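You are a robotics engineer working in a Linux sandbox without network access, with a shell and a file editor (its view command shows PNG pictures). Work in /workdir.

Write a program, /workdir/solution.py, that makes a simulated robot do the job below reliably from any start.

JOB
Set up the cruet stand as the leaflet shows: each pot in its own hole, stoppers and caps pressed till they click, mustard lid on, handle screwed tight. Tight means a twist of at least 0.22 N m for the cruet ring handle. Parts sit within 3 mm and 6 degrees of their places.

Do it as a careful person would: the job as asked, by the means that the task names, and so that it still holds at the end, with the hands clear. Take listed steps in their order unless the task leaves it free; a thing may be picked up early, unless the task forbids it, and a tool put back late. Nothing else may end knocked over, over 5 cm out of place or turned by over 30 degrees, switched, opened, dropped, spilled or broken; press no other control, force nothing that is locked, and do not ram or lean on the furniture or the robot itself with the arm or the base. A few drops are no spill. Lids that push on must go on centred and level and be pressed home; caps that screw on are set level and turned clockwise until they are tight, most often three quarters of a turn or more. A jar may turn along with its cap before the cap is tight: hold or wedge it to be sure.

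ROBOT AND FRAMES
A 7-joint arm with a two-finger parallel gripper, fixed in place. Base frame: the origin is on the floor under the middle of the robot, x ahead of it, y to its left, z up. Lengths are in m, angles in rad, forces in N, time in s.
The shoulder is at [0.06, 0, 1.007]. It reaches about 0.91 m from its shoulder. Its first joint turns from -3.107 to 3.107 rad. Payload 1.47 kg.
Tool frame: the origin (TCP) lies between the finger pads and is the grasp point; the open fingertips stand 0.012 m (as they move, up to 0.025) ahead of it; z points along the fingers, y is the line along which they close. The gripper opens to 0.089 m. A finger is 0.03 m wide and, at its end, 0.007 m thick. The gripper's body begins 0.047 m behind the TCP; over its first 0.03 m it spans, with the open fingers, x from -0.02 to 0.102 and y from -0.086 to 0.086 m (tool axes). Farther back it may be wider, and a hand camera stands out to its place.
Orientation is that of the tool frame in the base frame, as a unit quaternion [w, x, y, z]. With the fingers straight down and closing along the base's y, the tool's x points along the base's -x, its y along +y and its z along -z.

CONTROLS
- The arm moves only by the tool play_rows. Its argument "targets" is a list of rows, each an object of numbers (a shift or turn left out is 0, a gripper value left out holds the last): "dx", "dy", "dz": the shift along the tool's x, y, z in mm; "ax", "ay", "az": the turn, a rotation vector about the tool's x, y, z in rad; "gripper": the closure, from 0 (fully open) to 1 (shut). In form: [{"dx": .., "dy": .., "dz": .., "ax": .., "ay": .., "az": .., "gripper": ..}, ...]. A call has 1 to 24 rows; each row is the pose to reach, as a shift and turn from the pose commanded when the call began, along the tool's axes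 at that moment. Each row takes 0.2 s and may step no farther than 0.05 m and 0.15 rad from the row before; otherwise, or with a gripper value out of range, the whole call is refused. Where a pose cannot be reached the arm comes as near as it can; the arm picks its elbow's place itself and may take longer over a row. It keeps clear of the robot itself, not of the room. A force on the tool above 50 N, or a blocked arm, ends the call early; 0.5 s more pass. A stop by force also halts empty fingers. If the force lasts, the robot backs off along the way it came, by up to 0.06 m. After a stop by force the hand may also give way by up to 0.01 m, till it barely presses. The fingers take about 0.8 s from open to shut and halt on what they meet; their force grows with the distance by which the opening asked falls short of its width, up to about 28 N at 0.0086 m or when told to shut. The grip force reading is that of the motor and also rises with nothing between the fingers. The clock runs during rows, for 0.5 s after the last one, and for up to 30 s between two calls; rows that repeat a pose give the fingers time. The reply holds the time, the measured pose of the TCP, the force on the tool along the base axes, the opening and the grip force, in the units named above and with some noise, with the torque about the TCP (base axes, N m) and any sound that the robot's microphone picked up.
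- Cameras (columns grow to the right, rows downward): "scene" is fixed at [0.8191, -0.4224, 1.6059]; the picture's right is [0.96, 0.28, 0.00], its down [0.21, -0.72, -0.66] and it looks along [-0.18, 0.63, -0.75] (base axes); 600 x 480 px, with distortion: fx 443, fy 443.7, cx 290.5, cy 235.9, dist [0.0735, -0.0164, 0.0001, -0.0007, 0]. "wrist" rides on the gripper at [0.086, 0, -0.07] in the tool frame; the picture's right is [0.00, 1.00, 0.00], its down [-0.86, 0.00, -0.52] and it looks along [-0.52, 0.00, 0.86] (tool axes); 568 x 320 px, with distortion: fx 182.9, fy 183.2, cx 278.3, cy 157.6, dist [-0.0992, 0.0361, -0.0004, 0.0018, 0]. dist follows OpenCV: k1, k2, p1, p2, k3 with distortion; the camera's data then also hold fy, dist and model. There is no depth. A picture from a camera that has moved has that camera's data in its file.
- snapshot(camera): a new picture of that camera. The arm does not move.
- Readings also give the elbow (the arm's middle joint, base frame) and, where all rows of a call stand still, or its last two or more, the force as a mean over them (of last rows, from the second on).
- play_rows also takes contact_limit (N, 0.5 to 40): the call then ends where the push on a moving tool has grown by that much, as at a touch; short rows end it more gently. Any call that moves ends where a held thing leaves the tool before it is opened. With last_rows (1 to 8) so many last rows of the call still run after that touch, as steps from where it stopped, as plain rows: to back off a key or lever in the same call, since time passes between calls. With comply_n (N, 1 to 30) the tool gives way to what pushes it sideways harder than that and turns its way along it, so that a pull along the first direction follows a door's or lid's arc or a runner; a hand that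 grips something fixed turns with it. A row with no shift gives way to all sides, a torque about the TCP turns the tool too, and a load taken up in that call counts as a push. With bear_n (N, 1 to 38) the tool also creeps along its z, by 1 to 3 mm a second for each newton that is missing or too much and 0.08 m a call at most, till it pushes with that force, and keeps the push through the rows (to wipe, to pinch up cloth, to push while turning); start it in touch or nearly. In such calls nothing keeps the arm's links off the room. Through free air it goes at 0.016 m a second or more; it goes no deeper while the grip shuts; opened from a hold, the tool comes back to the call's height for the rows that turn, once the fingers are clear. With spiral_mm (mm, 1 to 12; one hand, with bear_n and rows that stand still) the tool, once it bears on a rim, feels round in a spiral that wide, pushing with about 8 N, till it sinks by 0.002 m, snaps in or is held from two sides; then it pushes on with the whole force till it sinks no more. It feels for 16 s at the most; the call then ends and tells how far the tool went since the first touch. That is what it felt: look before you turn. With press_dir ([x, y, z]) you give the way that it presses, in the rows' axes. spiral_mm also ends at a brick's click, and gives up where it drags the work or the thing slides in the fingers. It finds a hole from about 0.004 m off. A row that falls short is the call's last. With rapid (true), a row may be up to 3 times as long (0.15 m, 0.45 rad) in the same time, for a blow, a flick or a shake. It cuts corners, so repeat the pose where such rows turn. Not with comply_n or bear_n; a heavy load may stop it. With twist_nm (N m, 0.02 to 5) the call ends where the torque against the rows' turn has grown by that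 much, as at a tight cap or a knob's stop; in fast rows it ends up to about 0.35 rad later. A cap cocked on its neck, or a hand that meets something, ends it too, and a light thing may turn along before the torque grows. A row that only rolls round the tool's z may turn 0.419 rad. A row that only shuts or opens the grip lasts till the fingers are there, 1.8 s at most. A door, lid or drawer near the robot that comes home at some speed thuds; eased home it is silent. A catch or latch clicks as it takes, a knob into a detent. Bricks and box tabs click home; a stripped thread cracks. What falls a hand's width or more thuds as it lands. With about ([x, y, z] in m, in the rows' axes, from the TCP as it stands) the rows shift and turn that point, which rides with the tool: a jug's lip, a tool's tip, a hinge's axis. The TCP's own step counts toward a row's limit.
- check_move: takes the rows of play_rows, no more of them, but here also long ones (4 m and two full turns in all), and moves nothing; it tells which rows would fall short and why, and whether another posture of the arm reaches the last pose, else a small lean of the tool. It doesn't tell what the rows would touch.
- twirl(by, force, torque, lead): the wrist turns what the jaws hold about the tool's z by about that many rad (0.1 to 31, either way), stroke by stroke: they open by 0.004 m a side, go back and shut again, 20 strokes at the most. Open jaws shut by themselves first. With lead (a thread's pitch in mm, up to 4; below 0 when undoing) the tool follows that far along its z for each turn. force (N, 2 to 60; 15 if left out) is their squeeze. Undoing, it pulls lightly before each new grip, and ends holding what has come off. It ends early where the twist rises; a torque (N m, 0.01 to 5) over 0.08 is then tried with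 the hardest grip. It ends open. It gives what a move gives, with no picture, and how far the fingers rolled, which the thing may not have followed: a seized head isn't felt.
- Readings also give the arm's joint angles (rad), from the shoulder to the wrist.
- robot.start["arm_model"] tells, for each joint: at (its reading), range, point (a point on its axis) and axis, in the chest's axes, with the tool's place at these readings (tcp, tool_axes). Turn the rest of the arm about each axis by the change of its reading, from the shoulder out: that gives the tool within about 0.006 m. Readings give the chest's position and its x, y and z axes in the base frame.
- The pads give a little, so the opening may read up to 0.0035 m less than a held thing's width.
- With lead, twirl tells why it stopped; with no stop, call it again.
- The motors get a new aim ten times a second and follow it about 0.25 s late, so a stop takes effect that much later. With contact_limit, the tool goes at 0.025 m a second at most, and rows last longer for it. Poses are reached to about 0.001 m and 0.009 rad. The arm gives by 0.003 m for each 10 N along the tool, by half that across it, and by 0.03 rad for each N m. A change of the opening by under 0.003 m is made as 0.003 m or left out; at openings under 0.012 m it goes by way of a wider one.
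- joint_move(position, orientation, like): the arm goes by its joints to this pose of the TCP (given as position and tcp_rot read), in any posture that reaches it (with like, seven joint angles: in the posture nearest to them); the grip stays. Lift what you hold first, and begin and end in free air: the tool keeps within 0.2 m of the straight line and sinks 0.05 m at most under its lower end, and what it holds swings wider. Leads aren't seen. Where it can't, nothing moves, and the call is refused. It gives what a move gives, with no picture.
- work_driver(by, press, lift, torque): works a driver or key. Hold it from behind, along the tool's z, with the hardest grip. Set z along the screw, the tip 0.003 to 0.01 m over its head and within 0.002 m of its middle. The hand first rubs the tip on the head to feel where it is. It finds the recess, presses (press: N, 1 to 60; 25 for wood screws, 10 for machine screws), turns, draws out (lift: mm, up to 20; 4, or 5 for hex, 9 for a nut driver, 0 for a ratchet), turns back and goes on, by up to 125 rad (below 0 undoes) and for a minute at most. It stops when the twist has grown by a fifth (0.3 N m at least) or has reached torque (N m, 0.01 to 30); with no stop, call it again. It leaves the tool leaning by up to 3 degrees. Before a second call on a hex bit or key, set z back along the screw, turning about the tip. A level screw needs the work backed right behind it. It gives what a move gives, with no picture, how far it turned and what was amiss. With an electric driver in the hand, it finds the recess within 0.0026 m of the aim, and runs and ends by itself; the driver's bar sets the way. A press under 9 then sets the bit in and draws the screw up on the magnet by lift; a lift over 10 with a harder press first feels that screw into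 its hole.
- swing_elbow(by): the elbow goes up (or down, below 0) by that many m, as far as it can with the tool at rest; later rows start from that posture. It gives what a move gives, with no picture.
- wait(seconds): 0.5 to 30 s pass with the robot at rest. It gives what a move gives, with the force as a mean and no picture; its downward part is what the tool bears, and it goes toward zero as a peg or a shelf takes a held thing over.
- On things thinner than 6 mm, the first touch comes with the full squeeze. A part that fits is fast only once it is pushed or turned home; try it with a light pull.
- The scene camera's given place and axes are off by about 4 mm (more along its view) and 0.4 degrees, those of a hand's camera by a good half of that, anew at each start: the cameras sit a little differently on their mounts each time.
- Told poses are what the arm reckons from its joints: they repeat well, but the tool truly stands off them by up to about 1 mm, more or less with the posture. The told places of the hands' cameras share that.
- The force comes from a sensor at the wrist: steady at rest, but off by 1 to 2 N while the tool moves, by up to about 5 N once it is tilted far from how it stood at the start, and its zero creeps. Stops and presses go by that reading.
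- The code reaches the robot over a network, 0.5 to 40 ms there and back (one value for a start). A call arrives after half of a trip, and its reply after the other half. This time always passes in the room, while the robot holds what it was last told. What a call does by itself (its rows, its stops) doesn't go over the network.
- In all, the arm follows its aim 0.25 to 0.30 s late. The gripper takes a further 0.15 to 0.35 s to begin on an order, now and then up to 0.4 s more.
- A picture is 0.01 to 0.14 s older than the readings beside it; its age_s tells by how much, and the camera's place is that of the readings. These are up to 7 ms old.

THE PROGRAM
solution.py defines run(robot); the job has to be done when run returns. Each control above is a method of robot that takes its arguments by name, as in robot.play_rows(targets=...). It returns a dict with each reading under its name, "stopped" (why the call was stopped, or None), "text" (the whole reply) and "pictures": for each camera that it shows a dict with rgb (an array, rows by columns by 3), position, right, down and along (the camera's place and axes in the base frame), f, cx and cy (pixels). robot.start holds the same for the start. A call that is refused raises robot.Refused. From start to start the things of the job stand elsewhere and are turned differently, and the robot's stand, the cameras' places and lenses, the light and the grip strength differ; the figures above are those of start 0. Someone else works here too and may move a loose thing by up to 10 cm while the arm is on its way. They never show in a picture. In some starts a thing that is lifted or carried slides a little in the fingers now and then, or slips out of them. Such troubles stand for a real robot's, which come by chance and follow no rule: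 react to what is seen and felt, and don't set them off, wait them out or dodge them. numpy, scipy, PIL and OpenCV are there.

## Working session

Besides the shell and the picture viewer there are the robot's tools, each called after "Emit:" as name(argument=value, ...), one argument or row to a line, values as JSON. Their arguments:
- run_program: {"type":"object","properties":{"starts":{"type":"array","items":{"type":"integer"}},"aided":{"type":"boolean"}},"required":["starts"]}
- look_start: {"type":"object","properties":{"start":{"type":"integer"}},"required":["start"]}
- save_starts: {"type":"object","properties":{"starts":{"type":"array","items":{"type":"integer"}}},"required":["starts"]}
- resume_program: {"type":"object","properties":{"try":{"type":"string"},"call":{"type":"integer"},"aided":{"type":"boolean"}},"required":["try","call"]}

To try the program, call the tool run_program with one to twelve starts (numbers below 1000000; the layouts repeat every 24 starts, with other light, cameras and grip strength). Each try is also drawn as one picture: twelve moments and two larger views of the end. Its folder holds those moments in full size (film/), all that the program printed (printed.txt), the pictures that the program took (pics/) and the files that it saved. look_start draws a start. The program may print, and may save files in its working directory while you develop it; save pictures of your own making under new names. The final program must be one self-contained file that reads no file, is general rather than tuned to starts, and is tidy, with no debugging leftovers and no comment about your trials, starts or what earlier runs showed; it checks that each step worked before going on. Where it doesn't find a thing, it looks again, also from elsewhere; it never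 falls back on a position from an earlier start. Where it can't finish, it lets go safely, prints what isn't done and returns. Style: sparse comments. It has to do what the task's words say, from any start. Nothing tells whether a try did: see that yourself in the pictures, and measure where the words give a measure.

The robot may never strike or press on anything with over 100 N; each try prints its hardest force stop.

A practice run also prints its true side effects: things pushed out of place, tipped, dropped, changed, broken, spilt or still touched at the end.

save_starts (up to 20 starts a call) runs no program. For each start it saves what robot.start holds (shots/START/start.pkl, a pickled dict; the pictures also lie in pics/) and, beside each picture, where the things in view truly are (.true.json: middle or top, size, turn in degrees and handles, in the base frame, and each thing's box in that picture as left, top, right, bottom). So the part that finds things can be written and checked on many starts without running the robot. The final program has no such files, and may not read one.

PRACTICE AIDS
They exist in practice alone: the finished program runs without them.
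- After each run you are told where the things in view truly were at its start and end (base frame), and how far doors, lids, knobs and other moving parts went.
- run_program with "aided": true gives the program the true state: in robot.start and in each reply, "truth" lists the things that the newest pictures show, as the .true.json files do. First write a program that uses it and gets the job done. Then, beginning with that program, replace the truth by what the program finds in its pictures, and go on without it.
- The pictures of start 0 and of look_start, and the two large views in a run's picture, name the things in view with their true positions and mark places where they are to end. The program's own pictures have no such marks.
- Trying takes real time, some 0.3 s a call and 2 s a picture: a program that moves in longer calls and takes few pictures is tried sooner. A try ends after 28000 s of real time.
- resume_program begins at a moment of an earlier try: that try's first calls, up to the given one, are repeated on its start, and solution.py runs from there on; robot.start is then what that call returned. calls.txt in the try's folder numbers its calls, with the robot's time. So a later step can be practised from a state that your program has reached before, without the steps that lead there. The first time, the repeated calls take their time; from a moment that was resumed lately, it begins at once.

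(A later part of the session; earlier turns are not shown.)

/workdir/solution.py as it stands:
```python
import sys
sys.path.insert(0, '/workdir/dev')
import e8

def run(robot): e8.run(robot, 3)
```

```bash
cd /workdir/dev; cat p5_fit.py; cat stub.txt; cat chain.sh
```

```text
from p4_view import *  # DEV


# ---------------------------------------------------------------- finding things in pictures

PIXEL = 1 / 183
FREE = np.array([0.03, 0.03, 0.03, 1.0, 1.0, 1.0])  # how far a pose may stray: x, y, z and the three turns
FLAT = np.array([0.03, 0.03, 1e-5, 1e-4, 1e-4, 1.0])
LEVEL = np.array([0.03, 0.03, 5e-4, 1e-4, 1e-4, 1.0])
STILL = np.array([3e-4, 3e-4, 1e-5, 1e-4, 1e-4, 0.002])
SNUG = np.array([0.001, 0.001, 3e-4, 1e-4, 1e-4, 1.0])
FLIP = frame(rot([np.pi, 0, 0]))


def nearest(thing, origins, rays, limit=np.inf, rounds=3):
    """How far along each ray it passes closest to the thing, and how close."""
    half, rows = KINDS[thing.kind].bound, np.arange(len(rays))
    t, limit = ((thing.middle - origins) * rays).sum(-1), np.reshape(limit, (-1, 1))
    for count in [int(9 + half / 0.004) if half < 0.15 else 25] + [7] * rounds:
        ts = np.clip(t[:, None] + np.linspace(-half, half, count), 0.02, limit)
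        d = thing.distance(origins[..., None, :] + rays[:, None] * ts[..., None])
        k = d.argmin(1)
        t, half = ts[rows, k], 2 * half / (count - 1)
    return t, d[rows, k]


def on_marks(thing, origins, rays):
    """The same for the edges of the thing's marks, with the way out of the mark."""
    x, y, z, radius, facing = np.array(KINDS[thing.kind].marks).T
    towards = (rays @ thing.axis)[:, None]
    centres = apply(thing.T, np.c_[x, y, z] * MM) - origins[..., None, :]
    t = (centres @ thing.axis) / np.where(np.abs(towards) < 1e-3, 1e-3, towards)
    off = rays[:, None] * t[..., None] - centres
    d = np.where((towards * facing < -0.12) & (t > 0), norm(off) - radius * MM, 1.0)
    rows, k = np.arange(len(rays)), d.argmin(1)
    out = unit(off[rows, k])
    out = out - thing.axis * (out * rays).sum(-1, keepdims=True) / np.where(np.abs(towards) < 0.1, 1, towards)
    return np.maximum(t[rows, k], 0.02), d[rows, k] / norm(out), unit(out)


def passes(thing, origin, rays, margin):
    to = thing.middle - origin
    return (rays @ to > 0) & (norm(np.cross(rays, to)) < KINDS[thing.kind].bound + margin) | (norm(to) < KINDS[thing.kind].bound)


def hidden(origin, rays, t, others):
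    covered = np.zeros(len(rays), bool)
    for other in others:
        near = passes(other, origin, rays, 0.003) & ~covered
        if other.kind not in BOARDS and near.any():
            along, d = nearest(other, origin, rays[near], t[near] - 4 * MM, 1)
            covered[near] = d < 0.5 * MM + along * PIXEL
    return covered


class Edges:
    """The rays along a thing's outline and marks in some views, and the pose that it is expected near."""

    def __init__(self, thing, views, others, leeway=FREE, axes=np.eye(3), most=150):
        self.thing, self.views, self.leeway, self.axes, self.anchor = thing, views, leeway, axes, thing.T
        found = [np.zeros((0, 6))]
        for (i, view), mark in itertools.product(enumerate(views), range(1 + bool(KINDS[thing.kind].marks))):
            own, sharpness = view.outline('mark' if mark else thing.label)
            origin, rays = view.T[:3, 3], own @ view.T[:3, :3].T
            keep = np.flatnonzero(passes(thing, origin, rays, 0.008))
            keep = keep[np.linspace(0, len(keep) - 1, min(len(keep), most)).astype(int)]
            if len(keep):
                t = (on_marks if mark else nearest)(thing, origin, rays[keep])[0]
                keep = keep[~hidden(origin, rays[keep], t, others + view.carried)]
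                weight = np.minimum(sharpness[keep] / 0.5, 1) ** 2 * min(1, 30 / (len(keep) + 1))
                found.append(np.c_[own[keep], weight, np.tile([i, mark], (len(keep), 1))])
        found = np.vstack(found)
        self.own, self.weight, self.index, self.mark = found[:, :3], found[:, 3], found[:, 4].astype(int), found[:, 5] > 0

    def equations(self, scale):
        """Weighted misses in pixels, and how they change with the thing's pose and with the camera's mount."""
        cameras = np.array([view.T for view in self.views])[self.index]
        R, origins = cameras[:, :3, :3], cameras[:, :3, 3]
        rays = (R @ self.own[..., None])[..., 0]
        thing, mark = self.thing, self.mark
        t, d, out = np.zeros(len(rays)), np.zeros(len(rays)), np.zeros_like(rays)
        t[~mark], d[~mark] = nearest(thing, origins[~mark], rays[~mark])
        out[~mark] = slope(thing.distance, (origins + rays * t[:, None])[~mark])
        if mark.any():
            t[mark], d[mark], out[mark] = on_marks(thing, origins[mark], rays[mark])
        out -= rays * (out * rays).sum(-1, keepdims=True)
        self.miss = d / (t * PIXEL)
        root = np.sqrt(self.weight) * (norm(out) > 0.25) / (1 + (self.miss / scale) ** 2) / 0.4
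        out, arm = unit(out) * (root / (t * PIXEL))[:, None], rays * t[:, None]
        by_pose = -np.hstack([out @ self.axes, np.cross(origins + arm - thing.middle, out) @ self.axes])
        by_mount = np.hstack([(v[:, None] @ R)[:, 0] for v in (out, np.cross(arm, out))])
        return self.miss * root, by_pose, by_mount

    def strayed(self):
        anchor = Thing(self.thing.kind, self.anchor)
        return np.r_[(self.thing.middle - anchor.middle) @ self.axes, rotvec((self.thing.T @ inv(anchor.T))[:3, :3]) @ self.axes]

    def shift(self, step):
        middle, axis, turn = self.thing.middle, self.thing.axis, self.axes @ step[3:]
        R = rot(turn - axis * (axis @ turn) * (self.thing.kind in TURNED))
        self.thing.T = frame(R, middle + self.axes @ step[:3] - R @ middle) @ self.thing.T


def fit(edges, scales=(6, 4, 3, 2, 1.5, 1.2, 1.2), mount=None, slack=(0.004,) * 3 + (0.006,) * 3):
    """Moves the things, and the camera's mount if given, till their outlines match."""
    prior = np.concatenate([e.leeway for e in edges] + [[1e-7] * 6 if mount is None else slack]) ** -2.0
    for scale in scales:
        off = np.zeros(6) if mount is None else np.r_[mount[:3, 3], rotvec(mount[:3, :3])]
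        H, g = np.diag(prior), prior * np.concatenate([e.strayed() for e in edges] + [off])
        for i, e in enumerate(edges):
            miss, by_pose, by_mount = e.equations(scale)
            J, own = np.hstack([by_pose, by_mount]), np.r_[6 * i:6 * i + 6, -6:0]
            H[np.ix_(own, own)] += J.T @ J
            g[own] += J.T @ miss
        damping = np.tile([0.004] * 3 + [0.12] * 3, len(edges) + 1) ** -2.0
        step = -np.linalg.solve(H + np.diag(damping), g).reshape(-1, 6)
        for e, own in zip(edges, step):
            e.shift(own * (1.3 if scale > 1.5 else 1))
        if mount is not None:
            mount[:] = mount @ frame(rot(step[-1, 3:]), step[-1, :3])


class Patch:
    """Pixels round a thing in some views, to tell how well a pose explains them."""

    def __init__(self, thing, views, others, across=30):
        self.parts, bound = [], KINDS[thing.kind].bound
        shell = thing.middle + bound * unit(np.array(list(itertools.product((-1, 0, 1), repeat=3)), float))
        for view in views:
            uv = np.clip(view.project(shell)[0], 0, np.array(view.size[::-1]) - 1)
            low, high = uv.min(0), uv.max(0)
            step = max(1, np.sqrt(np.prod(high - low)) / across)
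            uv = np.round(np.mgrid[low[0]:high[0]:step, low[1]:high[1]:step].reshape(2, -1).T)
            (share, free), marks = view.share(thing.label, uv), view.share('mark', uv)[0]
            origin, rays = view.T[:3, 3], view.rays(uv) @ view.T[:3, :3].T
            free &= passes(thing, origin, rays, 0)
            if free.any():
                t = nearest(thing, origin, rays[free], rounds=1)[0]
                free[free] = (share[free] > 0.5) | ~hidden(origin, rays[free], t, others + view.carried)
            self.parts.append((origin, rays[free], share[free], (marks * share)[free]))

    def overlaps(self, thing):
        """For each view the area that model and picture share, and the area that either covers."""
        sums = np.zeros((len(self.parts), 2))
        for total, (origin, rays, share, marks) in zip(sums, self.parts):
            if len(rays):
                layers = [(nearest(thing, origin, rays, rounds=2), share, 1)]
                if KINDS[thing.kind].marks:
                    layers.append((on_marks(thing, origin, rays), marks, 1.5))
                for (t, d, *_), seen, weight in layers:
                    model = np.clip(0.5 - d / (t * PIXEL), 0, 1)
                    total += weight * np.array([np.minimum(model, seen).sum(), np.maximum(model, seen).sum()])
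        return sums

    def agreement(self, thing):
        shared, either = self.overlaps(thing).sum(0)
        return shared / (either + 3)


class Votes:
    """A grid over the table that tells where the views agree on a class."""
    CELL = 0.01

    def __init__(self, views, centre, half, height):
        self.corner = np.r_[centre[:2] - half, TABLE + self.CELL / 2]
        counts = np.round(np.array([2 * half, 2 * half, height]) / self.CELL).astype(int)
        cells = self.corner + self.CELL * np.moveaxis(np.indices(counts), 0, -1)
        self.views, self.pixels = views, []
        for view in views:
            uv, inside = view.project(cells)
            u, v = np.moveaxis(np.round(uv * inside[..., None]).astype(np.int32), -1, 0)
            self.pixels.append((v * view.size[1] + u, inside & view.open[v, u] & (off_axis(cells) > BODY)))

    def of(self, label):
        total, count, best = 0, 0, 0
        for view, (pixel, free) in zip(self.views, self.pixels):
            share = view.maps[label].ravel()[pixel] * free / np.float32(255)
            total, count, best = total + share, count + free, np.maximum(best, share)
        return (total - best) / np.maximum(count - 1, 1).astype(np.float32) * (count > 1)

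    def spots(self, kind, most, lift=0.0):
        """Likely poses: big things level and that far above the table, parts upright at any height."""
        size, votes = KINDS[kind], self.of(Thing(kind, None).label)
        if size.bound < 0.1:
            score, yaws = ndimage.gaussian_filter(votes, size.bound / 2.2 / self.CELL, mode='constant'), None
        else:
            skin = Thing(kind, frame(p=UP * lift)).skin(260)
            padded, (nx, ny, nz) = np.pad(np.moveaxis(votes, 2, 0), ((0, 0), (25, 25), (25, 25))), votes.shape
            yaws = np.arange(0, 360, 7.5) * DEG
            cells = np.round(apply(turn_z(yaws), skin) / self.CELL + [25, 25, -0.45]).astype(int)
            score = np.dstack([sum(padded[min(k, nz - 1), i:i + nx, j:j + ny] for i, j, k in c) for c in cells]) / len(skin)
        found = []
        while len(found) < most and score.max() > 0.04:
            i, j, k = np.unravel_index(score.argmax(), score.shape)
            p = self.corner + self.CELL * np.array([i, j, k])
            if yaws is None:
                found.append(frame(p=p - UP * size.height / 2))
            else:
                found.append(frame(rot(UP * yaws[k]), [p[0], p[1], TABLE + lift]))
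            r = int(np.ceil(size.radius * (1.3 if yaws is None else 0.9) / self.CELL))
            score[max(i - r, 0):i + r + 1, max(j - r, 0):j + r + 1] = 0
        return found


def about_middle(kind, T, turns):
    centre = frame(p=UP * KINDS[kind].height / 2)
    return T @ centre @ turns @ inv(centre)


def guesses(kind, T):
    """Poses about the same middle from which to start fitting."""
    if KINDS[kind].bound > 0.1:
        return T @ turn_z(np.arange(0, 360, 30 if kind == 'leaflet' else 90) * DEG)
    lying = turn_z(np.arange(8) * 45 * DEG) @ frame(rot([90 * DEG, 0, 0]))
    ends = turn_z(np.arange(3) * 60 * DEG) if kind == 'handle' else np.array([np.eye(4), FLIP])
    upright = frame(p=Thing(kind, T).middle - UP * KINDS[kind].height / 2)
    return np.concatenate([[T], about_middle(kind, upright, np.concatenate([ends, lying]))])


def leeway_of(kind):
    if kind == 'gallery':
        return np.array([0.03, 0.03, 0.01, 0.15, 0.15, 1.0])
    return FLAT if KINDS[kind].bound > 0.1 else FREE


def refine(thing, views, others, leeway=None, scales=(3, 2, 1.5, 1.2, 1.2), **options):
    fit([Edges(thing, views, others, leeway_of(thing.kind) if leeway is None else leeway, **options)], scales)
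    return thing


def slide_to_cover(thing, views, others):
    """Fits a sheet by the area that it covers; its outline alone would draw it toward the camera."""
    def slid(by):
        return Thing(thing.kind, thing.T @ frame(rot(UP * by[2]), [by[0], by[1], 0]))

    patch, simplex = Patch(thing, views, others), np.vstack([np.zeros(3), np.diag([0.03, 0.03, 0.15])])
    best = optimize.minimize(lambda by: -patch.agreement(slid(by)), simplex[0], method='Nelder-Mead',
                             options={'initial_simplex': simplex, 'maxfev': 70})
    thing.T = slid(best.x).T


def standing(thing, way, height):
    """The thing stood on one end, with that end at the height."""
    R = swing(thing.axis, way * UP) @ thing.T[:3, :3]
    return Thing(thing.kind, frame(R, [*thing.middle[:2], height + KINDS[thing.kind].height * (way < 0)]))


def unlikely(thing, others, views):
    """A penalty for reaching into the table or a board, or for hanging in the air."""
    slack = min(0.02 * min(norm(view.T[:3, 3] - thing.middle) for view in views), 0.008)
    points = thing.skin(120)
    ground = np.c_[points[:, :2], np.full(len(points), TABLE + 0.004)]
    for board in others:
        if board.kind in BOARDS:
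            ground[board.distance(ground) < -0.0035, 2] = TABLE + 0.012
    sunk, afloat = (ground - points)[:, 2].max() - 0.004, clearance(as_balls(points), others)
    return np.clip((max(sunk, afloat * (thing.kind != 'gallery')) / slack - 1) * 0.12, 0, 0.3)


def identify(kind, T, views, others, seat=None):
    """The pose near T that best explains the views, how well it does, and its lead over quite different poses."""
    tries = [Thing(kind, guess) for guess in guesses(kind, T)]
    patch = Patch(tries[0], views, others)
    edges = Edges(tries[0], views, others, leeway_of(kind), most=40)
    for thing in tries:
        edges.thing, edges.anchor = thing, thing.T
        fit([edges], (10, 6, 4, 3, 2, 2))
    tries = [refine(thing, views, others, most=80) for thing in sorted(tries, key=patch.agreement)[-3:]]
    best, small = max(tries, key=patch.agreement), KINDS[kind].bound < 0.1
    if small:
        tries.append(refine(Thing(kind, about_middle(kind, best.T, FLIP)), views, others, most=80))
        floor = floor_under(best.middle, others)
        tries += [refine(standing(best, way, floor), views, others, LEVEL, most=80) for way in (1, -1)]
        if seat is not None and norm(seat - best.middle) < 0.08:
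            tries.append(refine(Thing(kind, frame(standing(best, 1, 0).T[:3, :3], seat)), views, others, SNUG, most=80))
    patch = Patch(best, views, others, 45)
    scores = np.array([patch.agreement(thing) - unlikely(thing, others, views) for thing in tries])
    scores[4:] += 0.02
    scores[6:] += 0.15 * (1 - scores.max())
    best = tries[scores.argmax()]
    turn = np.array([angle_between(*(t.axis if small else t.T[:3, 0] for t in (thing, best))) for thing in tries])
    rivals = scores[(turn > 50 * DEG) & ((turn < 130 * DEG) | (kind != 'sleeve'))]
    return best, scores.max(), scores.max() - rivals.max(initial=0)


def presence(view, thing, others):
    """How much of the thing the view should show, and how much of that it does show."""
    points, origin = thing.skin(60), view.T[:3, 3]
    share, free = view.share(thing.label, *view.project(points))
    if free.any():
        sight = points[free] - origin
        free[free] = ~hidden(origin, unit(sight), norm(sight), others + view.carried)
    return free.mean(), share[free].sum() / max(free.sum(), 1)
import sys
sys.path.insert(0, '/workdir/dev')
import p8_job, devlog

def run(robot):
    try: p8_job.run(robot)
    except devlog.Abort as why: print('ABORT', why)
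#!/bin/bash
export OPENBLAS_NUM_THREADS=1; cd /workdir/dev
python3 mk3.py ../nets/n10.pkl 1 ../runs/030_start{366,367,368,369,370,371} > /tmp/l2.txt 2>&1
while pgrep -f 'mk3.py' >/dev/null; do sleep 5; done
python3 mine.py ../nets/n10.pkl > /tmp/mine.txt 2>&1
python3 sprites.py; python3 train.py > /tmp/train11.txt 2>&1
python3 train.py ../nets/n11.pkl 30000 0.0011 2 ../nets/n10.pkl >> /tmp/train11.txt 2>&1
```

```bash
cd /workdir/dev; cp stub.txt ../solution.py
free -m
```

```text
               total        used        free      shared  buff/cache   available
Mem:            3984         944        1143          16        2181        3040
Swap:              0           0           0
```

Emit:
run_program(
  starts=[384,385,386,387,388,389,390,391,392,393,394,395],
  aided=true,
)

```text
start 384: the program ran to its end; ended at 363 s after 225 calls; force stops 0; side effects: none; picture: runs/032_start384/film.png
truly, at the start (base frame, m): cruet stand foot middle [0.589, 0.216, 0.789], turned -31.0 degrees; cruet spacer sleeve middle [0.885, -0.083, 0.758], turned -79.0 degrees; cruet gallery plate middle [0.787, 0.031, 0.771], turned -45.0 degrees; stoneware oil cruet middle [0.4, 0.622, 0.763], turned 131.0 degrees; stoneware vinegar cruet middle [0.522, 0.507, 0.763], turned -44.0 degrees; china salt pot middle [0.177, 0.482, 0.756], turned -135.0 degrees; china pepper pot middle [0.447, 0.328, 0.78], turned -41.0 degrees; stoneware mustard pot middle [0.697, -0.11, 0.775], turned 112.0 degrees; mustard pot lid middle [0.507, 0.04, 0.754], turned 36.0 degrees; cruet stopper middle [0.419, 0.27, 0.754], turned 140.0 degrees; cruet stopper middle [0.495, 0.383, 0.762], turned 40.0 degrees; shaker cap middle [0.37, 0.227, 0.754], turned -52.0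 degrees; shaker cap middle [0.181, 0.384, 0.757], turned -44.0 degrees; cruet ring handle middle [0.629, -0.051, 0.756], turned -28.0 degrees; cruet pot board middle [0.326, 0.385, 0.751], turned -46.0 degrees
truly, at the end (base frame, m): cruet stand foot middle [0.589, 0.216, 0.789], turned -31.0 degrees; cruet spacer sleeve middle [0.956, -0.144, 0.754], turned -67.0 degrees; cruet gallery plate middle [0.787, 0.031, 0.771], turned -45.0 degrees; stoneware oil cruet middle [0.4, 0.622, 0.763], turned 131.0 degrees; stoneware vinegar cruet middle [0.522, 0.507, 0.763], turned -44.0 degrees; china pepper pot middle [0.447, 0.328, 0.78], turned -41.0 degrees; stoneware mustard pot middle [0.697, -0.11, 0.775], turned 112.0 degrees; mustard pot lid middle [0.507, 0.04, 0.754], turned 36.0 degrees; cruet stopper middle [0.495, 0.383, 0.762], turned 40.0 degrees; cruet ring handle middle [0.629, -0.051, 0.756], turned -28.0 degrees; cruet gallery board middle [0.746, -0.011, 0.75], turned -45.0 degrees; small blue t-shirt middle [1.11, -0.085, 0.775], its own corners (two of the hem, then the upper outer ends) [[1.063, -0.132, 0.742], [1.099, -0.091, 0.741], [1.201, -0.129, 0.741], [1.017, -0.069, 0.741]], the middle of its top edge [1.193, -0.019, 0.744], 21% lying open; cruet stand leaflet middle [0.922, 0.209, 0.873], turned -41.0 degrees
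ABORT too many troubles

start 385: the program ran to its end; ended at 897 s after 631 calls; force stops 0; side effects: none; picture: runs/032_start385/film.png
truly, at the start (base frame, m): cruet stand foot middle [0.472, 0.248, 0.789], turned -43.0 degrees; cruet spacer sleeve middle [0.745, -0.052, 0.762], turned -159.0 degrees; cruet gallery plate middle [0.681, 0.066, 0.771], turned -45.0 degrees; stoneware oil cruet middle [0.291, 0.448, 0.805], turned -33.0 degrees; stoneware vinegar cruet middle [0.446, 0.486, 0.797], turned 142.0 degrees; china salt pot middle [0.298, 0.351, 0.78], turned 80.0 degrees; china pepper pot middle [0.111, 0.352, 0.78], turned -178.0 degrees; stoneware mustard pot middle [0.591, -0.089, 0.775], turned -161.0 degrees; mustard pot lid middle [0.509, -0.054, 0.759], turned 133.0 degrees; cruet stopper middle [0.188, 0.407, 0.762], turned 153.0 degrees; cruet stopper middle [0.223, 0.299, 0.762], turned -176.0 degrees; shaker cap middle [0.396, 0.406, 0.757], turned -166.0 degrees; shaker cap middle [0.143, 0.473, 0.757], turned 174.0 degrees; cruet ring handle middle [0.355, 0.133, 0.749], turned 153.0 degrees; cruet gallery board middle [0.64, 0.025, 0.75], turned -45.0 degrees
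truly, at the end (base frame, m): cruet stand foot middle [0.472, 0.248, 0.789], turned -43.0 degrees; cruet gallery plate middle [0.471, 0.247, 0.805], turned -43.0 degrees; stoneware oil cruet middle [0.451, 0.31, 0.819], turned 166.0 degrees; stoneware vinegar cruet middle [0.534, 0.231, 0.819], turned 129.0 degrees; china salt pot middle [0.398, 0.267, 0.794], turned -152.0 degrees; china pepper pot middle [0.496, 0.177, 0.794], turned -86.0 degrees; stoneware mustard pot middle [0.445, 0.22, 0.789], turned -122.0 degrees; mustard pot lid middle [0.446, 0.22, 0.823], turned -11.0 degrees; cruet stopper middle [0.534, 0.231, 0.879], turned -115.0 degrees; cruet stopper middle [0.451, 0.31, 0.879], turned -114.0 degrees; shaker cap middle [0.398, 0.267, 0.827], turned -164.0 degrees; shaker cap middle [0.496, 0.177, 0.827], turned -142.0 degrees; cruet ring handle middle [0.472, 0.248, 0.883], turned 132.0 degrees; cruet pot board middle [0.223, 0.43, 0.751], turned -52.0 degrees
The cruet stand is set up.

start 386: the program ran to its end; ended at 917 s after 664 calls; force stops 0; side effects: none; picture: runs/032_start386/film.png
truly, at the start (base frame, m): cruet stand foot middle [0.476, 0.311, 0.789], turned 67.0 degrees; cruet spacer sleeve middle [0.633, -0.088, 0.762], turned -179.0 degrees; cruet gallery plate middle [0.683, 0.131, 0.771], turned -46.0 degrees; stoneware oil cruet middle [0.167, 0.732, 0.763], turned -139.0 degrees; stoneware vinegar cruet middle [0.354, 0.472, 0.805], turned 124.0 degrees; china salt pot middle [0.181, 0.491, 0.78], turned 57.0 degrees; china pepper pot middle [0.461, 0.537, 0.756], turned -44.0 degrees; stoneware mustard pot middle [0.736, 0.002, 0.775], turned -35.0 degrees; mustard pot lid middle [0.381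, 0.167, 0.754], turned -81.0 degrees; cruet stopper middle [0.096, 0.507, 0.762], turned -121.0 degrees; cruet stopper middle [0.121, 0.583, 0.754], turned 33.0 degrees; shaker cap middle [0.208, 0.426, 0.757], turned 48.0 degrees; shaker cap middle [0.249, 0.355, 0.757], turned 15.0 degrees; cruet ring handle middle [0.467, 0.057, 0.754], turned 118.0 degrees; cruet pot board middle [0.237, 0.498, 0.751], turned -45.0 degrees
truly, at the end (base frame, m): cruet stand foot middle [0.476, 0.311, 0.789], turned 67.0 degrees; cruet gallery plate middle [0.478, 0.311, 0.805], turned 68.0 degrees; stoneware oil cruet middle [0.427, 0.269, 0.819], turned 127.0 degrees; stoneware vinegar cruet middle [0.471, 0.377, 0.819], turned 144.0 degrees; china salt pot middle [0.485, 0.237, 0.794], turned -133.0 degrees; china pepper pot middle [0.535, 0.358, 0.794], turned 171.0 degrees; stoneware mustard pot middle [0.512, 0.297, 0.789], turned 17.0 degrees; mustard pot lid middle [0.511, 0.296, 0.823], turned -21.0 degrees; cruet stopper middle [0.427, 0.269, 0.879], turned 146.0 degrees; cruet stopper middle [0.471, 0.377, 0.879], turned 107.0 degrees; shaker cap middle [0.485, 0.237, 0.827], turned 161.0 degrees; shaker cap middle [0.535, 0.358, 0.827], turned -90.0 degrees; cruet ring handle middle [0.476, 0.311, 0.883], turned -161.0 degrees; cruet gallery board middle [0.641, 0.091, 0.75], turned -46.0 degrees; cruet stand leaflet middle [0.828, 0.317, 0.873], turned -47.0 degrees
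The cruet stand is set up.

start 387: the program ran to its end; ended at 842 s after 589 calls; force stops 0; side effects: none; picture: runs/032_start387/film.png
truly, at the start (base frame, m): cruet stand foot middle [0.403, 0.318, 0.789], turned -55.0 degrees; cruet spacer sleeve middle [0.604, -0.057, 0.762], turned -163.0 degrees; cruet gallery plate middle [0.675, 0.075, 0.768], turned -34.0 degrees; stoneware oil cruet middle [0.27, 0.458, 0.805], turned -59.0 degrees; stoneware vinegar cruet middle [0.372, 0.617, 0.763], turned 134.0 degrees; china salt pot middle [0.033, 0.532, 0.78], turned -97.0 degrees; china pepper pot middle [0.095, 0.607, 0.78], turned 170.0 degrees; stoneware mustard pot middle [0.551, 0.036, 0.775], turned -47.0 degrees; mustard pot lid middle [0.493, 0.168, 0.762], turned -134.0 degrees; cruet stopper middle [0.252, 0.379, 0.754], turned 102.0 degrees; cruet stopper middle [0.316, 0.49, 0.762], turned 148.0 degrees; shaker cap middle [0.18, 0.365, 0.757], turned -71.0 degrees; shaker cap middle [-0.012, 0.467, 0.755], turned -85.0 degrees; cruet ring handle middle [0.329, 0.164, 0.749], turned -130.0 degrees; cruet pot board middle [0.166, 0.498, 0.751], turned -45.0 degrees
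truly, at the end (base frame, m): cruet stand foot middle [0.403, 0.318, 0.789], turned -55.0 degrees; cruet gallery plate middle [0.401, 0.317, 0.805], turned -56.0 degrees; stoneware oil cruet middle [0.394, 0.382, 0.819], turned -160.0 degrees; stoneware vinegar cruet middle [0.46, 0.288, 0.819], turned -58.0 degrees; china salt pot middle [0.336, 0.352, 0.794], turned -26.0 degrees; china pepper pot middle [0.409, 0.242, 0.794], turned -153.0 degrees; stoneware mustard pot middle [0.37, 0.296, 0.789], turned -71.0 degrees; mustard pot lid middle [0.369, 0.296, 0.823], turned 171.0 degrees; cruet stopper middle [0.46, 0.288, 0.879], turned -4.0 degrees; cruet stopper middle [0.394, 0.382, 0.879], turned -122.0 degrees; shaker cap middle [0.409, 0.242, 0.827], turned -20.0 degrees; shaker cap middle [0.336, 0.352, 0.827], turned 137.0 degrees; cruet ring handle middle [0.403, 0.318, 0.883], turned 77.0 degrees; cruet pot board middle [0.166, 0.498, 0.751], turned -45.0 degrees
The cruet stand is set up.

start 388: the program ran to its end; ended at 806 s after 573 calls; force stops 0; side effects: none; picture: runs/032_start388/film.png
truly, at the start (base frame, m): cruet stand foot middle [0.483, 0.332, 0.789], turned -49.0 degrees; cruet spacer sleeve middle [0.628, -0.073, 0.762], turned -153.0 degrees; cruet gallery plate middle [0.73, 0.085, 0.768], turned -46.0 degrees; stoneware oil cruet middle [0.24, 0.65, 0.805], turned 95.0 degrees; stoneware vinegar cruet middle [0.421, 0.591, 0.797], turned -147.0 degrees; china salt pot middle [0.204, 0.391, 0.78], turned -43.0 degrees; china pepper pot middle [0.24, 0.449, 0.78], turned -176.0 degrees; stoneware mustard pot middle [0.597, 0.042, 0.775], turned -51.0 degrees; mustard pot lid middle [0.655,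 0.209, 0.762], turned -151.0 degrees; cruet stopper middle [0.063, 0.496, 0.762], turned 69.0 degrees; cruet stopper middle [0.182, 0.515, 0.762], turned 131.0 degrees; shaker cap middle [0.337, 0.424, 0.757], turned 42.0 degrees; shaker cap middle [0.307, 0.366, 0.755], turned -103.0 degrees; cruet ring handle middle [0.427, 0.162, 0.752], turned 69.0 degrees; cruet gallery board middle [0.628, 0.092, 0.75], turned -51.0 degrees; cruet pot board middle [0.237, 0.499, 0.751], turned -45.0 degrees
truly, at the end (base frame, m): cruet stand foot middle [0.483, 0.332, 0.789], turned -49.0 degrees; cruet gallery plate middle [0.482, 0.331, 0.805], turned -50.0 degrees; stoneware oil cruet middle [0.468, 0.396, 0.819], turned 31.0 degrees; stoneware vinegar cruet middle [0.544, 0.307, 0.819], turned 178.0 degrees; china salt pot middle [0.412, 0.358, 0.794], turned -137.0 degrees; china pepper pot middle [0.5, 0.258, 0.794], turned -69.0 degrees; stoneware mustard pot middle [0.454, 0.307, 0.789], turned -70.0 degrees; mustard pot lid middle [0.454, 0.306, 0.823], turned 54.0 degrees; cruet stopper middle [0.468, 0.396, 0.879], turned 118.0 degrees; cruet stopper middle [0.544, 0.307, 0.879], turned -139.0 degrees; shaker cap middle [0.5, 0.258, 0.827], turned 88.0 degrees; shaker cap middle [0.412, 0.358, 0.827], turned -165.0 degrees; cruet ring handle middle [0.483, 0.332, 0.883], turned 137.0 degrees; cruet stand leaflet middle [0.819, 0.316, 0.873], turned -52.0 degrees; cruet gallery board middle [0.628, 0.092, 0.75], turned -51.0 degrees
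The cruet stand is set up.

start 389: the program ran to its end; ended at 875 s after 625 calls; force stops 0; side effects: none; picture: runs/032_start389/film.png
truly, at the start (base frame, m): cruet stand foot middle [0.505, 0.337, 0.789], turned -45.0 degrees; cruet spacer sleeve middle [0.661, -0.086, 0.762], turned -83.0 degrees; cruet gallery plate middle [0.7, 0.107, 0.771], turned -38.0 degrees; stoneware oil cruet middle [0.28, 0.586, 0.805], turned 141.0 degrees; stoneware vinegar cruet middle [0.387, 0.546, 0.805], turned -134.0 degrees; china salt pot middle [0.145, 0.664, 0.757], turned -141.0 degrees; china pepper pot middle [0.316, 0.461, 0.78], turned 66.0 degrees; stoneware mustard pot middle [0.615, -0.054, 0.775], turned -127.0 degrees; mustard pot lid middle [0.49, 0.051, 0.762], turned -150.0 degrees; cruet stopper middle [0.237, 0.355, 0.762], turned 180.0 degrees; cruet stopper middle [0.24, 0.44, 0.762], turned -63.0 degrees; shaker cap middle [0.122, 0.413, 0.754], turned -134.0 degrees; shaker cap middle [0.047, 0.518, 0.754], turned -32.0 degrees; cruet ring handle middle [0.384, 0.217, 0.749], turned 139.0 degrees; cruet gallery board middle [0.664, 0.061, 0.75], turned -38.0 degrees; cruet stand leaflet middle [0.834, 0.32, 0.873], turned -45.0 degrees
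truly, at the end (base frame, m): cruet stand foot middle [0.503, 0.337, 0.789], turned -46.0 degrees; cruet gallery plate middle [0.502, 0.336, 0.805], turned -46.0 degrees; stoneware oil cruet middle [0.484, 0.4, 0.819], turned 155.0 degrees; stoneware vinegar cruet middle [0.564, 0.315, 0.819], turned 89.0 degrees; china salt pot middle [0.431, 0.36, 0.794], turned 139.0 degrees; china pepper pot middle [0.522, 0.264, 0.794], turned 17.0 degrees; stoneware mustard pot middle [0.475, 0.31, 0.789], turned 97.0 degrees; mustard pot lid middle [0.474, 0.31, 0.823], turned -1.0 degrees; cruet stopper middle [0.484, 0.4, 0.879], turned -46.0 degrees; cruet stopper middle [0.564, 0.315, 0.879], turned -48.0 degrees; shaker cap middle [0.522, 0.264, 0.827], turned 3.0 degrees; shaker cap middle [0.431, 0.36, 0.827], turned -167.0 degrees; cruet ring handle middle [0.503, 0.337, 0.883], turned 117.0 degrees; cruet pot board middle [0.24, 0.51, 0.751], turned -49.0 degrees
The cruet stand is set up.

start 390: the program ran to its end; ended at 839 s after 610 calls; force stops 0; side effects: none; picture: runs/032_start390/film.png
truly, at the start (base frame, m): cruet stand foot middle [0.58, 0.226, 0.789], turned -45.0 degrees; cruet spacer sleeve middle [0.689, -0.066, 0.762], turned 60.0 degrees; cruet gallery plate middle [0.777, 0.031, 0.771], turned -42.0 degrees; stoneware oil cruet middle [0.435, 0.394, 0.805], turned -54.0 degrees; stoneware vinegar cruet middle [0.539, 0.447, 0.797], turned 101.0 degrees; china salt pot middle [0.168, 0.407, 0.78], turned -133.0 degrees; china pepper pot middle [0.232, 0.363, 0.78], turned 144.0 degrees; stoneware mustard pot middle [0.696, -0.188, 0.771], turned -109.0 degrees; mustard pot lid middle [0.609, 0.062, 0.759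], turned -51.0 degrees; cruet stopper middle [0.352, 0.221, 0.754], turned 87.0 degrees; cruet stopper middle [0.267, 0.395, 0.762], turned -72.0 degrees; shaker cap middle [0.449, 0.313, 0.753], turned 96.0 degrees; shaker cap middle [0.364, 0.318, 0.757], turned -38.0 degrees; cruet ring handle middle [0.559, 0.009, 0.754], turned 20.0 degrees
truly, at the end (base frame, m): cruet stand foot middle [0.58, 0.226, 0.789], turned -45.0 degrees; cruet gallery plate middle [0.579, 0.225, 0.805], turned -44.0 degrees; stoneware oil cruet middle [0.559, 0.288, 0.819], turned -159.0 degrees; stoneware vinegar cruet middle [0.643, 0.208, 0.819], turned 43.0 degrees; china salt pot middle [0.507, 0.245, 0.794], turned -58.0 degrees; china pepper pot middle [0.602, 0.154, 0.794], turned -50.0 degrees; stoneware mustard pot middle [0.553, 0.198, 0.789], turned 20.0 degrees; mustard pot lid middle [0.553, 0.197, 0.823], turned 71.0 degrees; cruet stopper middle [0.559, 0.288, 0.879], turned 127.0 degrees; cruet stopper middle [0.643, 0.208, 0.879], turned -26.0 degrees; shaker cap middle [0.507, 0.245, 0.827], turned 142.0 degrees; shaker cap middle [0.602, 0.154, 0.827], turned 158.0 degrees; cruet ring handle middle [0.58, 0.226, 0.883], turned 115.0 degrees; cruet pot board middle [0.32, 0.394, 0.751], turned -43.0 degrees
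The cruet stand is set up.

start 391: the program ran to its end; ended at 915 s after 636 calls; force stops 0; side effects: none; picture: runs/032_start391/film.png
truly, at the start (base frame, m): cruet stand foot middle [0.552, 0.488, 0.789], turned 47.0 degrees; cruet spacer sleeve middle [0.689, -0.066, 0.754], turned -121.0 degrees; cruet gallery plate middle [0.717, 0.172, 0.771], turned -45.0 degrees; stoneware oil cruet middle [0.287, 0.607, 0.805], turned 147.0 degrees; stoneware vinegar cruet middle [0.376, 0.721, 0.797], turned 112.0 degrees; china salt pot middle [0.176, 0.437, 0.78], turned -73.0 degrees; china pepper pot middle [0.367, 0.472, 0.78], turned -95.0 degrees; stoneware mustard pot middle [0.804, 0.045, 0.771], turned -38.0 degrees; mustard pot lid middle [0.477, 0.166, 0.754], turned -11.0 degrees; cruet stopper middle [0.17, 0.509, 0.762], turned -104.0 degrees; cruet stopper middle [0.308, 0.385, 0.754], turned 37.0 degrees; shaker cap middle [0.087, 0.548, 0.757], turned 149.0 degrees; shaker cap middle [0.245, 0.453, 0.757], turned 121.0 degrees; cruet ring handle middle [0.41, 0.259, 0.749], turned 147.0 degrees; cruet pot board middle [0.26, 0.537, 0.751], turned -46.0 degrees; cruet gallery board middle [0.675, 0.131, 0.75], turned -45.0 degrees
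truly, at the end (base frame, m): cruet stand foot middle [0.536, 0.475, 0.789], turned 47.0 degrees; cruet gallery plate middle [0.537, 0.474, 0.805], turned 45.0 degrees; stoneware oil cruet middle [0.475, 0.454, 0.819], turned -123.0 degrees; stoneware vinegar cruet middle [0.556, 0.538, 0.819], turned 83.0 degrees; china salt pot middle [0.516, 0.402, 0.794], turned -147.0 degrees; china pepper pot middle [0.608, 0.497, 0.794], turned -108.0 degrees; stoneware mustard pot middle [0.564, 0.448, 0.789], turned -51.0 degrees; mustard pot lid middle [0.564, 0.448, 0.823], turned -100.0 degrees; cruet stopper middle [0.556, 0.538, 0.879], turned -45.0 degrees; cruet stopper middle [0.475, 0.454, 0.879], turned -173.0 degrees; shaker cap middle [0.516, 0.402, 0.827], turned -41.0 degrees; shaker cap middle [0.608, 0.497, 0.827], turned -34.0 degrees; cruet ring handle middle [0.536, 0.475, 0.883], turned 163.0 degrees; cruet pot board middle [0.26, 0.537, 0.751], turned -46.0 degrees
The cruet stand is set up.

start 392: the program ran to its end; ended at 1008 s after 738 calls; force stops 0; side effects: none; picture: runs/032_start392/film.png
truly, at the start (base frame, m): cruet stand foot middle [0.472, 0.364, 0.789], turned -50.0 degrees; cruet spacer sleeve middle [0.644, -0.012, 0.762], turned -72.0 degrees; cruet gallery plate middle [0.616, 0.15, 0.771], turned -142.0 degrees; stoneware oil cruet middle [0.337, 0.612, 0.805], turned -41.0 degrees; stoneware vinegar cruet middle [0.106, 0.753, 0.763], turned 44.0 degrees; china salt pot middle [-0.012, 0.576, 0.756], turned 46.0 degrees; china pepper pot middle [0.031, 0.638, 0.756], turned 51.0 degrees; stoneware mustard pot middle [0.589, -0.083, 0.771], turned 119.0 degrees; mustard pot lid middle [0.416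, 0.184, 0.754], turned 60.0 degrees; cruet stopper middle [0.175, 0.382, 0.754], turned -57.0 degrees; cruet stopper middle [0.331, 0.401, 0.754], turned 154.0 degrees; shaker cap middle [0.125, 0.485, 0.757], turned 13.0 degrees; shaker cap middle [0.25, 0.379, 0.755], turned 137.0 degrees; cruet ring handle middle [0.331, 0.232, 0.749], turned -46.0 degrees; cruet pot board middle [0.21, 0.549, 0.751], turned -41.0 degrees
truly, at the end (base frame, m): cruet stand foot middle [0.472, 0.365, 0.789], turned -50.0 degrees; cruet gallery plate middle [0.471, 0.364, 0.805], turned -50.0 degrees; stoneware oil cruet middle [0.457, 0.428, 0.819], turned -91.0 degrees; stoneware vinegar cruet middle [0.531, 0.34, 0.819], turned 116.0 degrees; china salt pot middle [0.402, 0.392, 0.794], turned -153.0 degrees; china pepper pot middle [0.486, 0.291, 0.794], turned -5.0 degrees; stoneware mustard pot middle [0.442, 0.34, 0.789], turned 143.0 degrees; mustard pot lid middle [0.441, 0.34, 0.823], turned -58.0 degrees; cruet stopper middle [0.531, 0.34, 0.879], turned 75.0 degrees; cruet stopper middle [0.457, 0.428, 0.879], turned -73.0 degrees; shaker cap middle [0.486, 0.291, 0.827], turned 130.0 degrees; shaker cap middle [0.402, 0.392, 0.827], turned 147.0 degrees; cruet ring handle middle [0.472, 0.365, 0.883], turned 138.0 degrees; cruet gallery board middle [0.607, 0.114, 0.75], turned -42.0 degrees; cruet stand leaflet middle [0.784, 0.362, 0.873], turned -45.0 degrees
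The cruet stand is set up.

start 393: the program ran to its end; ended at 839 s after 615 calls; force stops 0; side effects: none; picture: runs/032_start393/film.png
truly, at the start (base frame, m): cruet stand foot middle [0.536, 0.376, 0.789], turned -41.0 degrees; cruet spacer sleeve middle [0.69, 0.031, 0.762], turned 0.0 degrees; cruet gallery plate middle [0.723, 0.173, 0.771], turned -44.0 degrees; stoneware oil cruet middle [0.364, 0.636, 0.805], turned 62.0 degrees; stoneware vinegar cruet middle [0.162, 0.737, 0.763], turned -136.0 degrees; china salt pot middle [0.212, 0.4, 0.78], turned 131.0 degrees; china pepper pot middle [0.294, 0.479, 0.78], turned -168.0 degrees; stoneware mustard pot middle [0.812, 0.049, 0.771], turned -172.0 degrees; mustard pot lid middle [0.409, 0.207, 0.754], turned -110.0 degrees; cruet stopper middle [0.48, 0.538, 0.754], turned 159.0 degrees; cruet stopper middle [0.105, 0.553, 0.762], turned -171.0 degrees; shaker cap middle [0.195, 0.464, 0.757], turned -39.0 degrees; shaker cap middle [0.145, 0.491, 0.757], turned -105.0 degrees; cruet ring handle middle [0.486, 0.125, 0.754], turned 42.0 degrees; cruet pot board middle [0.272, 0.534, 0.751], turned -45.0 degrees
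truly, at the end (base frame, m): cruet stand foot middle [0.536, 0.376, 0.789], turned -41.0 degrees; cruet gallery plate middle [0.535, 0.375, 0.805], turned -44.0 degrees; stoneware oil cruet middle [0.514, 0.438, 0.819], turned 33.0 degrees; stoneware vinegar cruet middle [0.597, 0.358, 0.819], turned 83.0 degrees; china salt pot middle [0.462, 0.395, 0.794], turned -148.0 degrees; china pepper pot middle [0.559, 0.304, 0.794], turned -72.0 degrees; stoneware mustard pot middle [0.509, 0.347, 0.789], turned -108.0 degrees; mustard pot lid middle [0.509, 0.347, 0.823], turned -37.0 degrees; cruet stopper middle [0.514, 0.438, 0.879], turned -95.0 degrees; cruet stopper middle [0.597, 0.358, 0.879], turned -66.0 degrees; shaker cap middle [0.559, 0.304, 0.827], turned 18.0 degrees; shaker cap middle [0.462, 0.395, 0.827], turned -61.0 degrees; cruet ring handle middle [0.536, 0.376, 0.883], turned 112.0 degrees; cruet pot board middle [0.272, 0.534, 0.751], turned -45.0 degrees
The cruet stand is set up.

start 394: the program ran to its end; ended at 933 s after 668 calls; force stops 0; side effects: none; picture: runs/032_start394/film.png
truly, at the start (base frame, m): cruet stand foot middle [0.628, 0.33, 0.789], turned -44.0 degrees; cruet spacer sleeve middle [0.885, 0.01, 0.762], turned -180.0 degrees; cruet gallery plate middle [0.823, 0.137, 0.771], turned -45.0 degrees; stoneware oil cruet middle [0.339, 0.6, 0.805], turned 100.0 degrees; stoneware vinegar cruet middle [0.571, 0.544, 0.797], turned 37.0 degrees; china salt pot middle [0.304, 0.482, 0.78], turned 29.0 degrees; china pepper pot middle [0.423, 0.441, 0.78], turned -158.0 degrees; stoneware mustard pot middle [0.757, 0.042, 0.775], turned -45.0 degrees; mustard pot lid middle [0.537, 0.187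, 0.754], turned -120.0 degrees; cruet stopper middle [0.243, 0.53, 0.762], turned -101.0 degrees; cruet stopper middle [0.294, 0.403, 0.762], turned -50.0 degrees; shaker cap middle [0.202, 0.468, 0.757], turned 130.0 degrees; shaker cap middle [0.345, 0.33, 0.757], turned 111.0 degrees; cruet ring handle middle [0.607, 0.066, 0.753], turned 32.0 degrees; cruet pot board middle [0.37, 0.485, 0.751], turned -42.0 degrees
truly, at the end (base frame, m): cruet stand foot middle [0.629, 0.331, 0.789], turned -44.0 degrees; cruet gallery plate middle [0.627, 0.33, 0.805], turned -45.0 degrees; stoneware oil cruet middle [0.609, 0.393, 0.819], turned 42.0 degrees; stoneware vinegar cruet middle [0.69, 0.311, 0.819], turned 67.0 degrees; china salt pot middle [0.557, 0.352, 0.794], turned 118.0 degrees; china pepper pot middle [0.649, 0.259, 0.794], turned 158.0 degrees; stoneware mustard pot middle [0.601, 0.303, 0.789], turned -10.0 degrees; mustard pot lid middle [0.601, 0.304, 0.823], turned 14.0 degrees; cruet stopper middle [0.609, 0.393, 0.879], turned -41.0 degrees; cruet stopper middle [0.69, 0.311, 0.879], turned -86.0 degrees; shaker cap middle [0.649, 0.259, 0.827], turned -80.0 degrees; shaker cap middle [0.557, 0.352, 0.827], turned -39.0 degrees; cruet ring handle middle [0.629, 0.331, 0.883], turned 132.0 degrees; cruet pot board middle [0.37, 0.485, 0.751], turned -42.0 degrees
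The cruet stand is set up.

start 395: the program ran to its end; ended at 815 s after 593 calls; force stops 0; side effects: none; picture: runs/032_start395/film.png
truly, at the start (base frame, m): cruet stand foot middle [0.488, 0.385, 0.789], turned -47.0 degrees; cruet spacer sleeve middle [0.618, 0.139, 0.762], turned 117.0 degrees; cruet gallery plate middle [0.695, 0.196, 0.771], turned -50.0 degrees; stoneware oil cruet middle [0.333, 0.568, 0.805], turned -48.0 degrees; stoneware vinegar cruet middle [0.344, 0.702, 0.797], turned 123.0 degrees; china salt pot middle [0.141, 0.66, 0.78], turned 134.0 degrees; china pepper pot middle [0.422, 0.581, 0.78], turned -41.0 degrees; stoneware mustard pot middle [0.592, 0.053, 0.775], turned -139.0 degrees; mustard pot lid middle [0.472, 0.116, 0.754], turned -9.0 degrees; cruet stopper middle [0.248, 0.408, 0.762], turned -32.0 degrees; cruet stopper middle [0.227, 0.523, 0.762], turned -58.0 degrees; shaker cap middle [0.296, 0.445, 0.757], turned -128.0 degrees; shaker cap middle [0.107, 0.49, 0.755], turned -45.0 degrees; cruet ring handle middle [0.386, 0.244, 0.749], turned 38.0 degrees; cruet gallery board middle [0.65, 0.158, 0.75], turned -50.0 degrees
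truly, at the end (base frame, m): cruet stand foot middle [0.488, 0.385, 0.789], turned -47.0 degrees; cruet gallery plate middle [0.487, 0.384, 0.805], turned -47.0 degrees; stoneware oil cruet middle [0.47, 0.448, 0.819], turned 175.0 degrees; stoneware vinegar cruet middle [0.549, 0.363, 0.819], turned 76.0 degrees; china salt pot middle [0.417, 0.41, 0.794], turned 62.0 degrees; china pepper pot middle [0.506, 0.312, 0.794], turned 4.0 degrees; stoneware mustard pot middle [0.46, 0.359, 0.789], turned 175.0 degrees; mustard pot lid middle [0.46, 0.36, 0.823], turned -105.0 degrees; cruet stopper middle [0.47, 0.448, 0.879], turned 131.0 degrees; cruet stopper middle [0.549, 0.363, 0.879], turned 164.0 degrees; shaker cap middle [0.506, 0.312, 0.827], turned 19.0 degrees; shaker cap middle [0.417, 0.41, 0.827], turned 165.0 degrees; cruet ring handle middle [0.488, 0.385, 0.883], turned 83.0 degrees; cruet pot board middle [0.237, 0.569, 0.751], turned -45.0 degrees
The cruet stand is set up.
```

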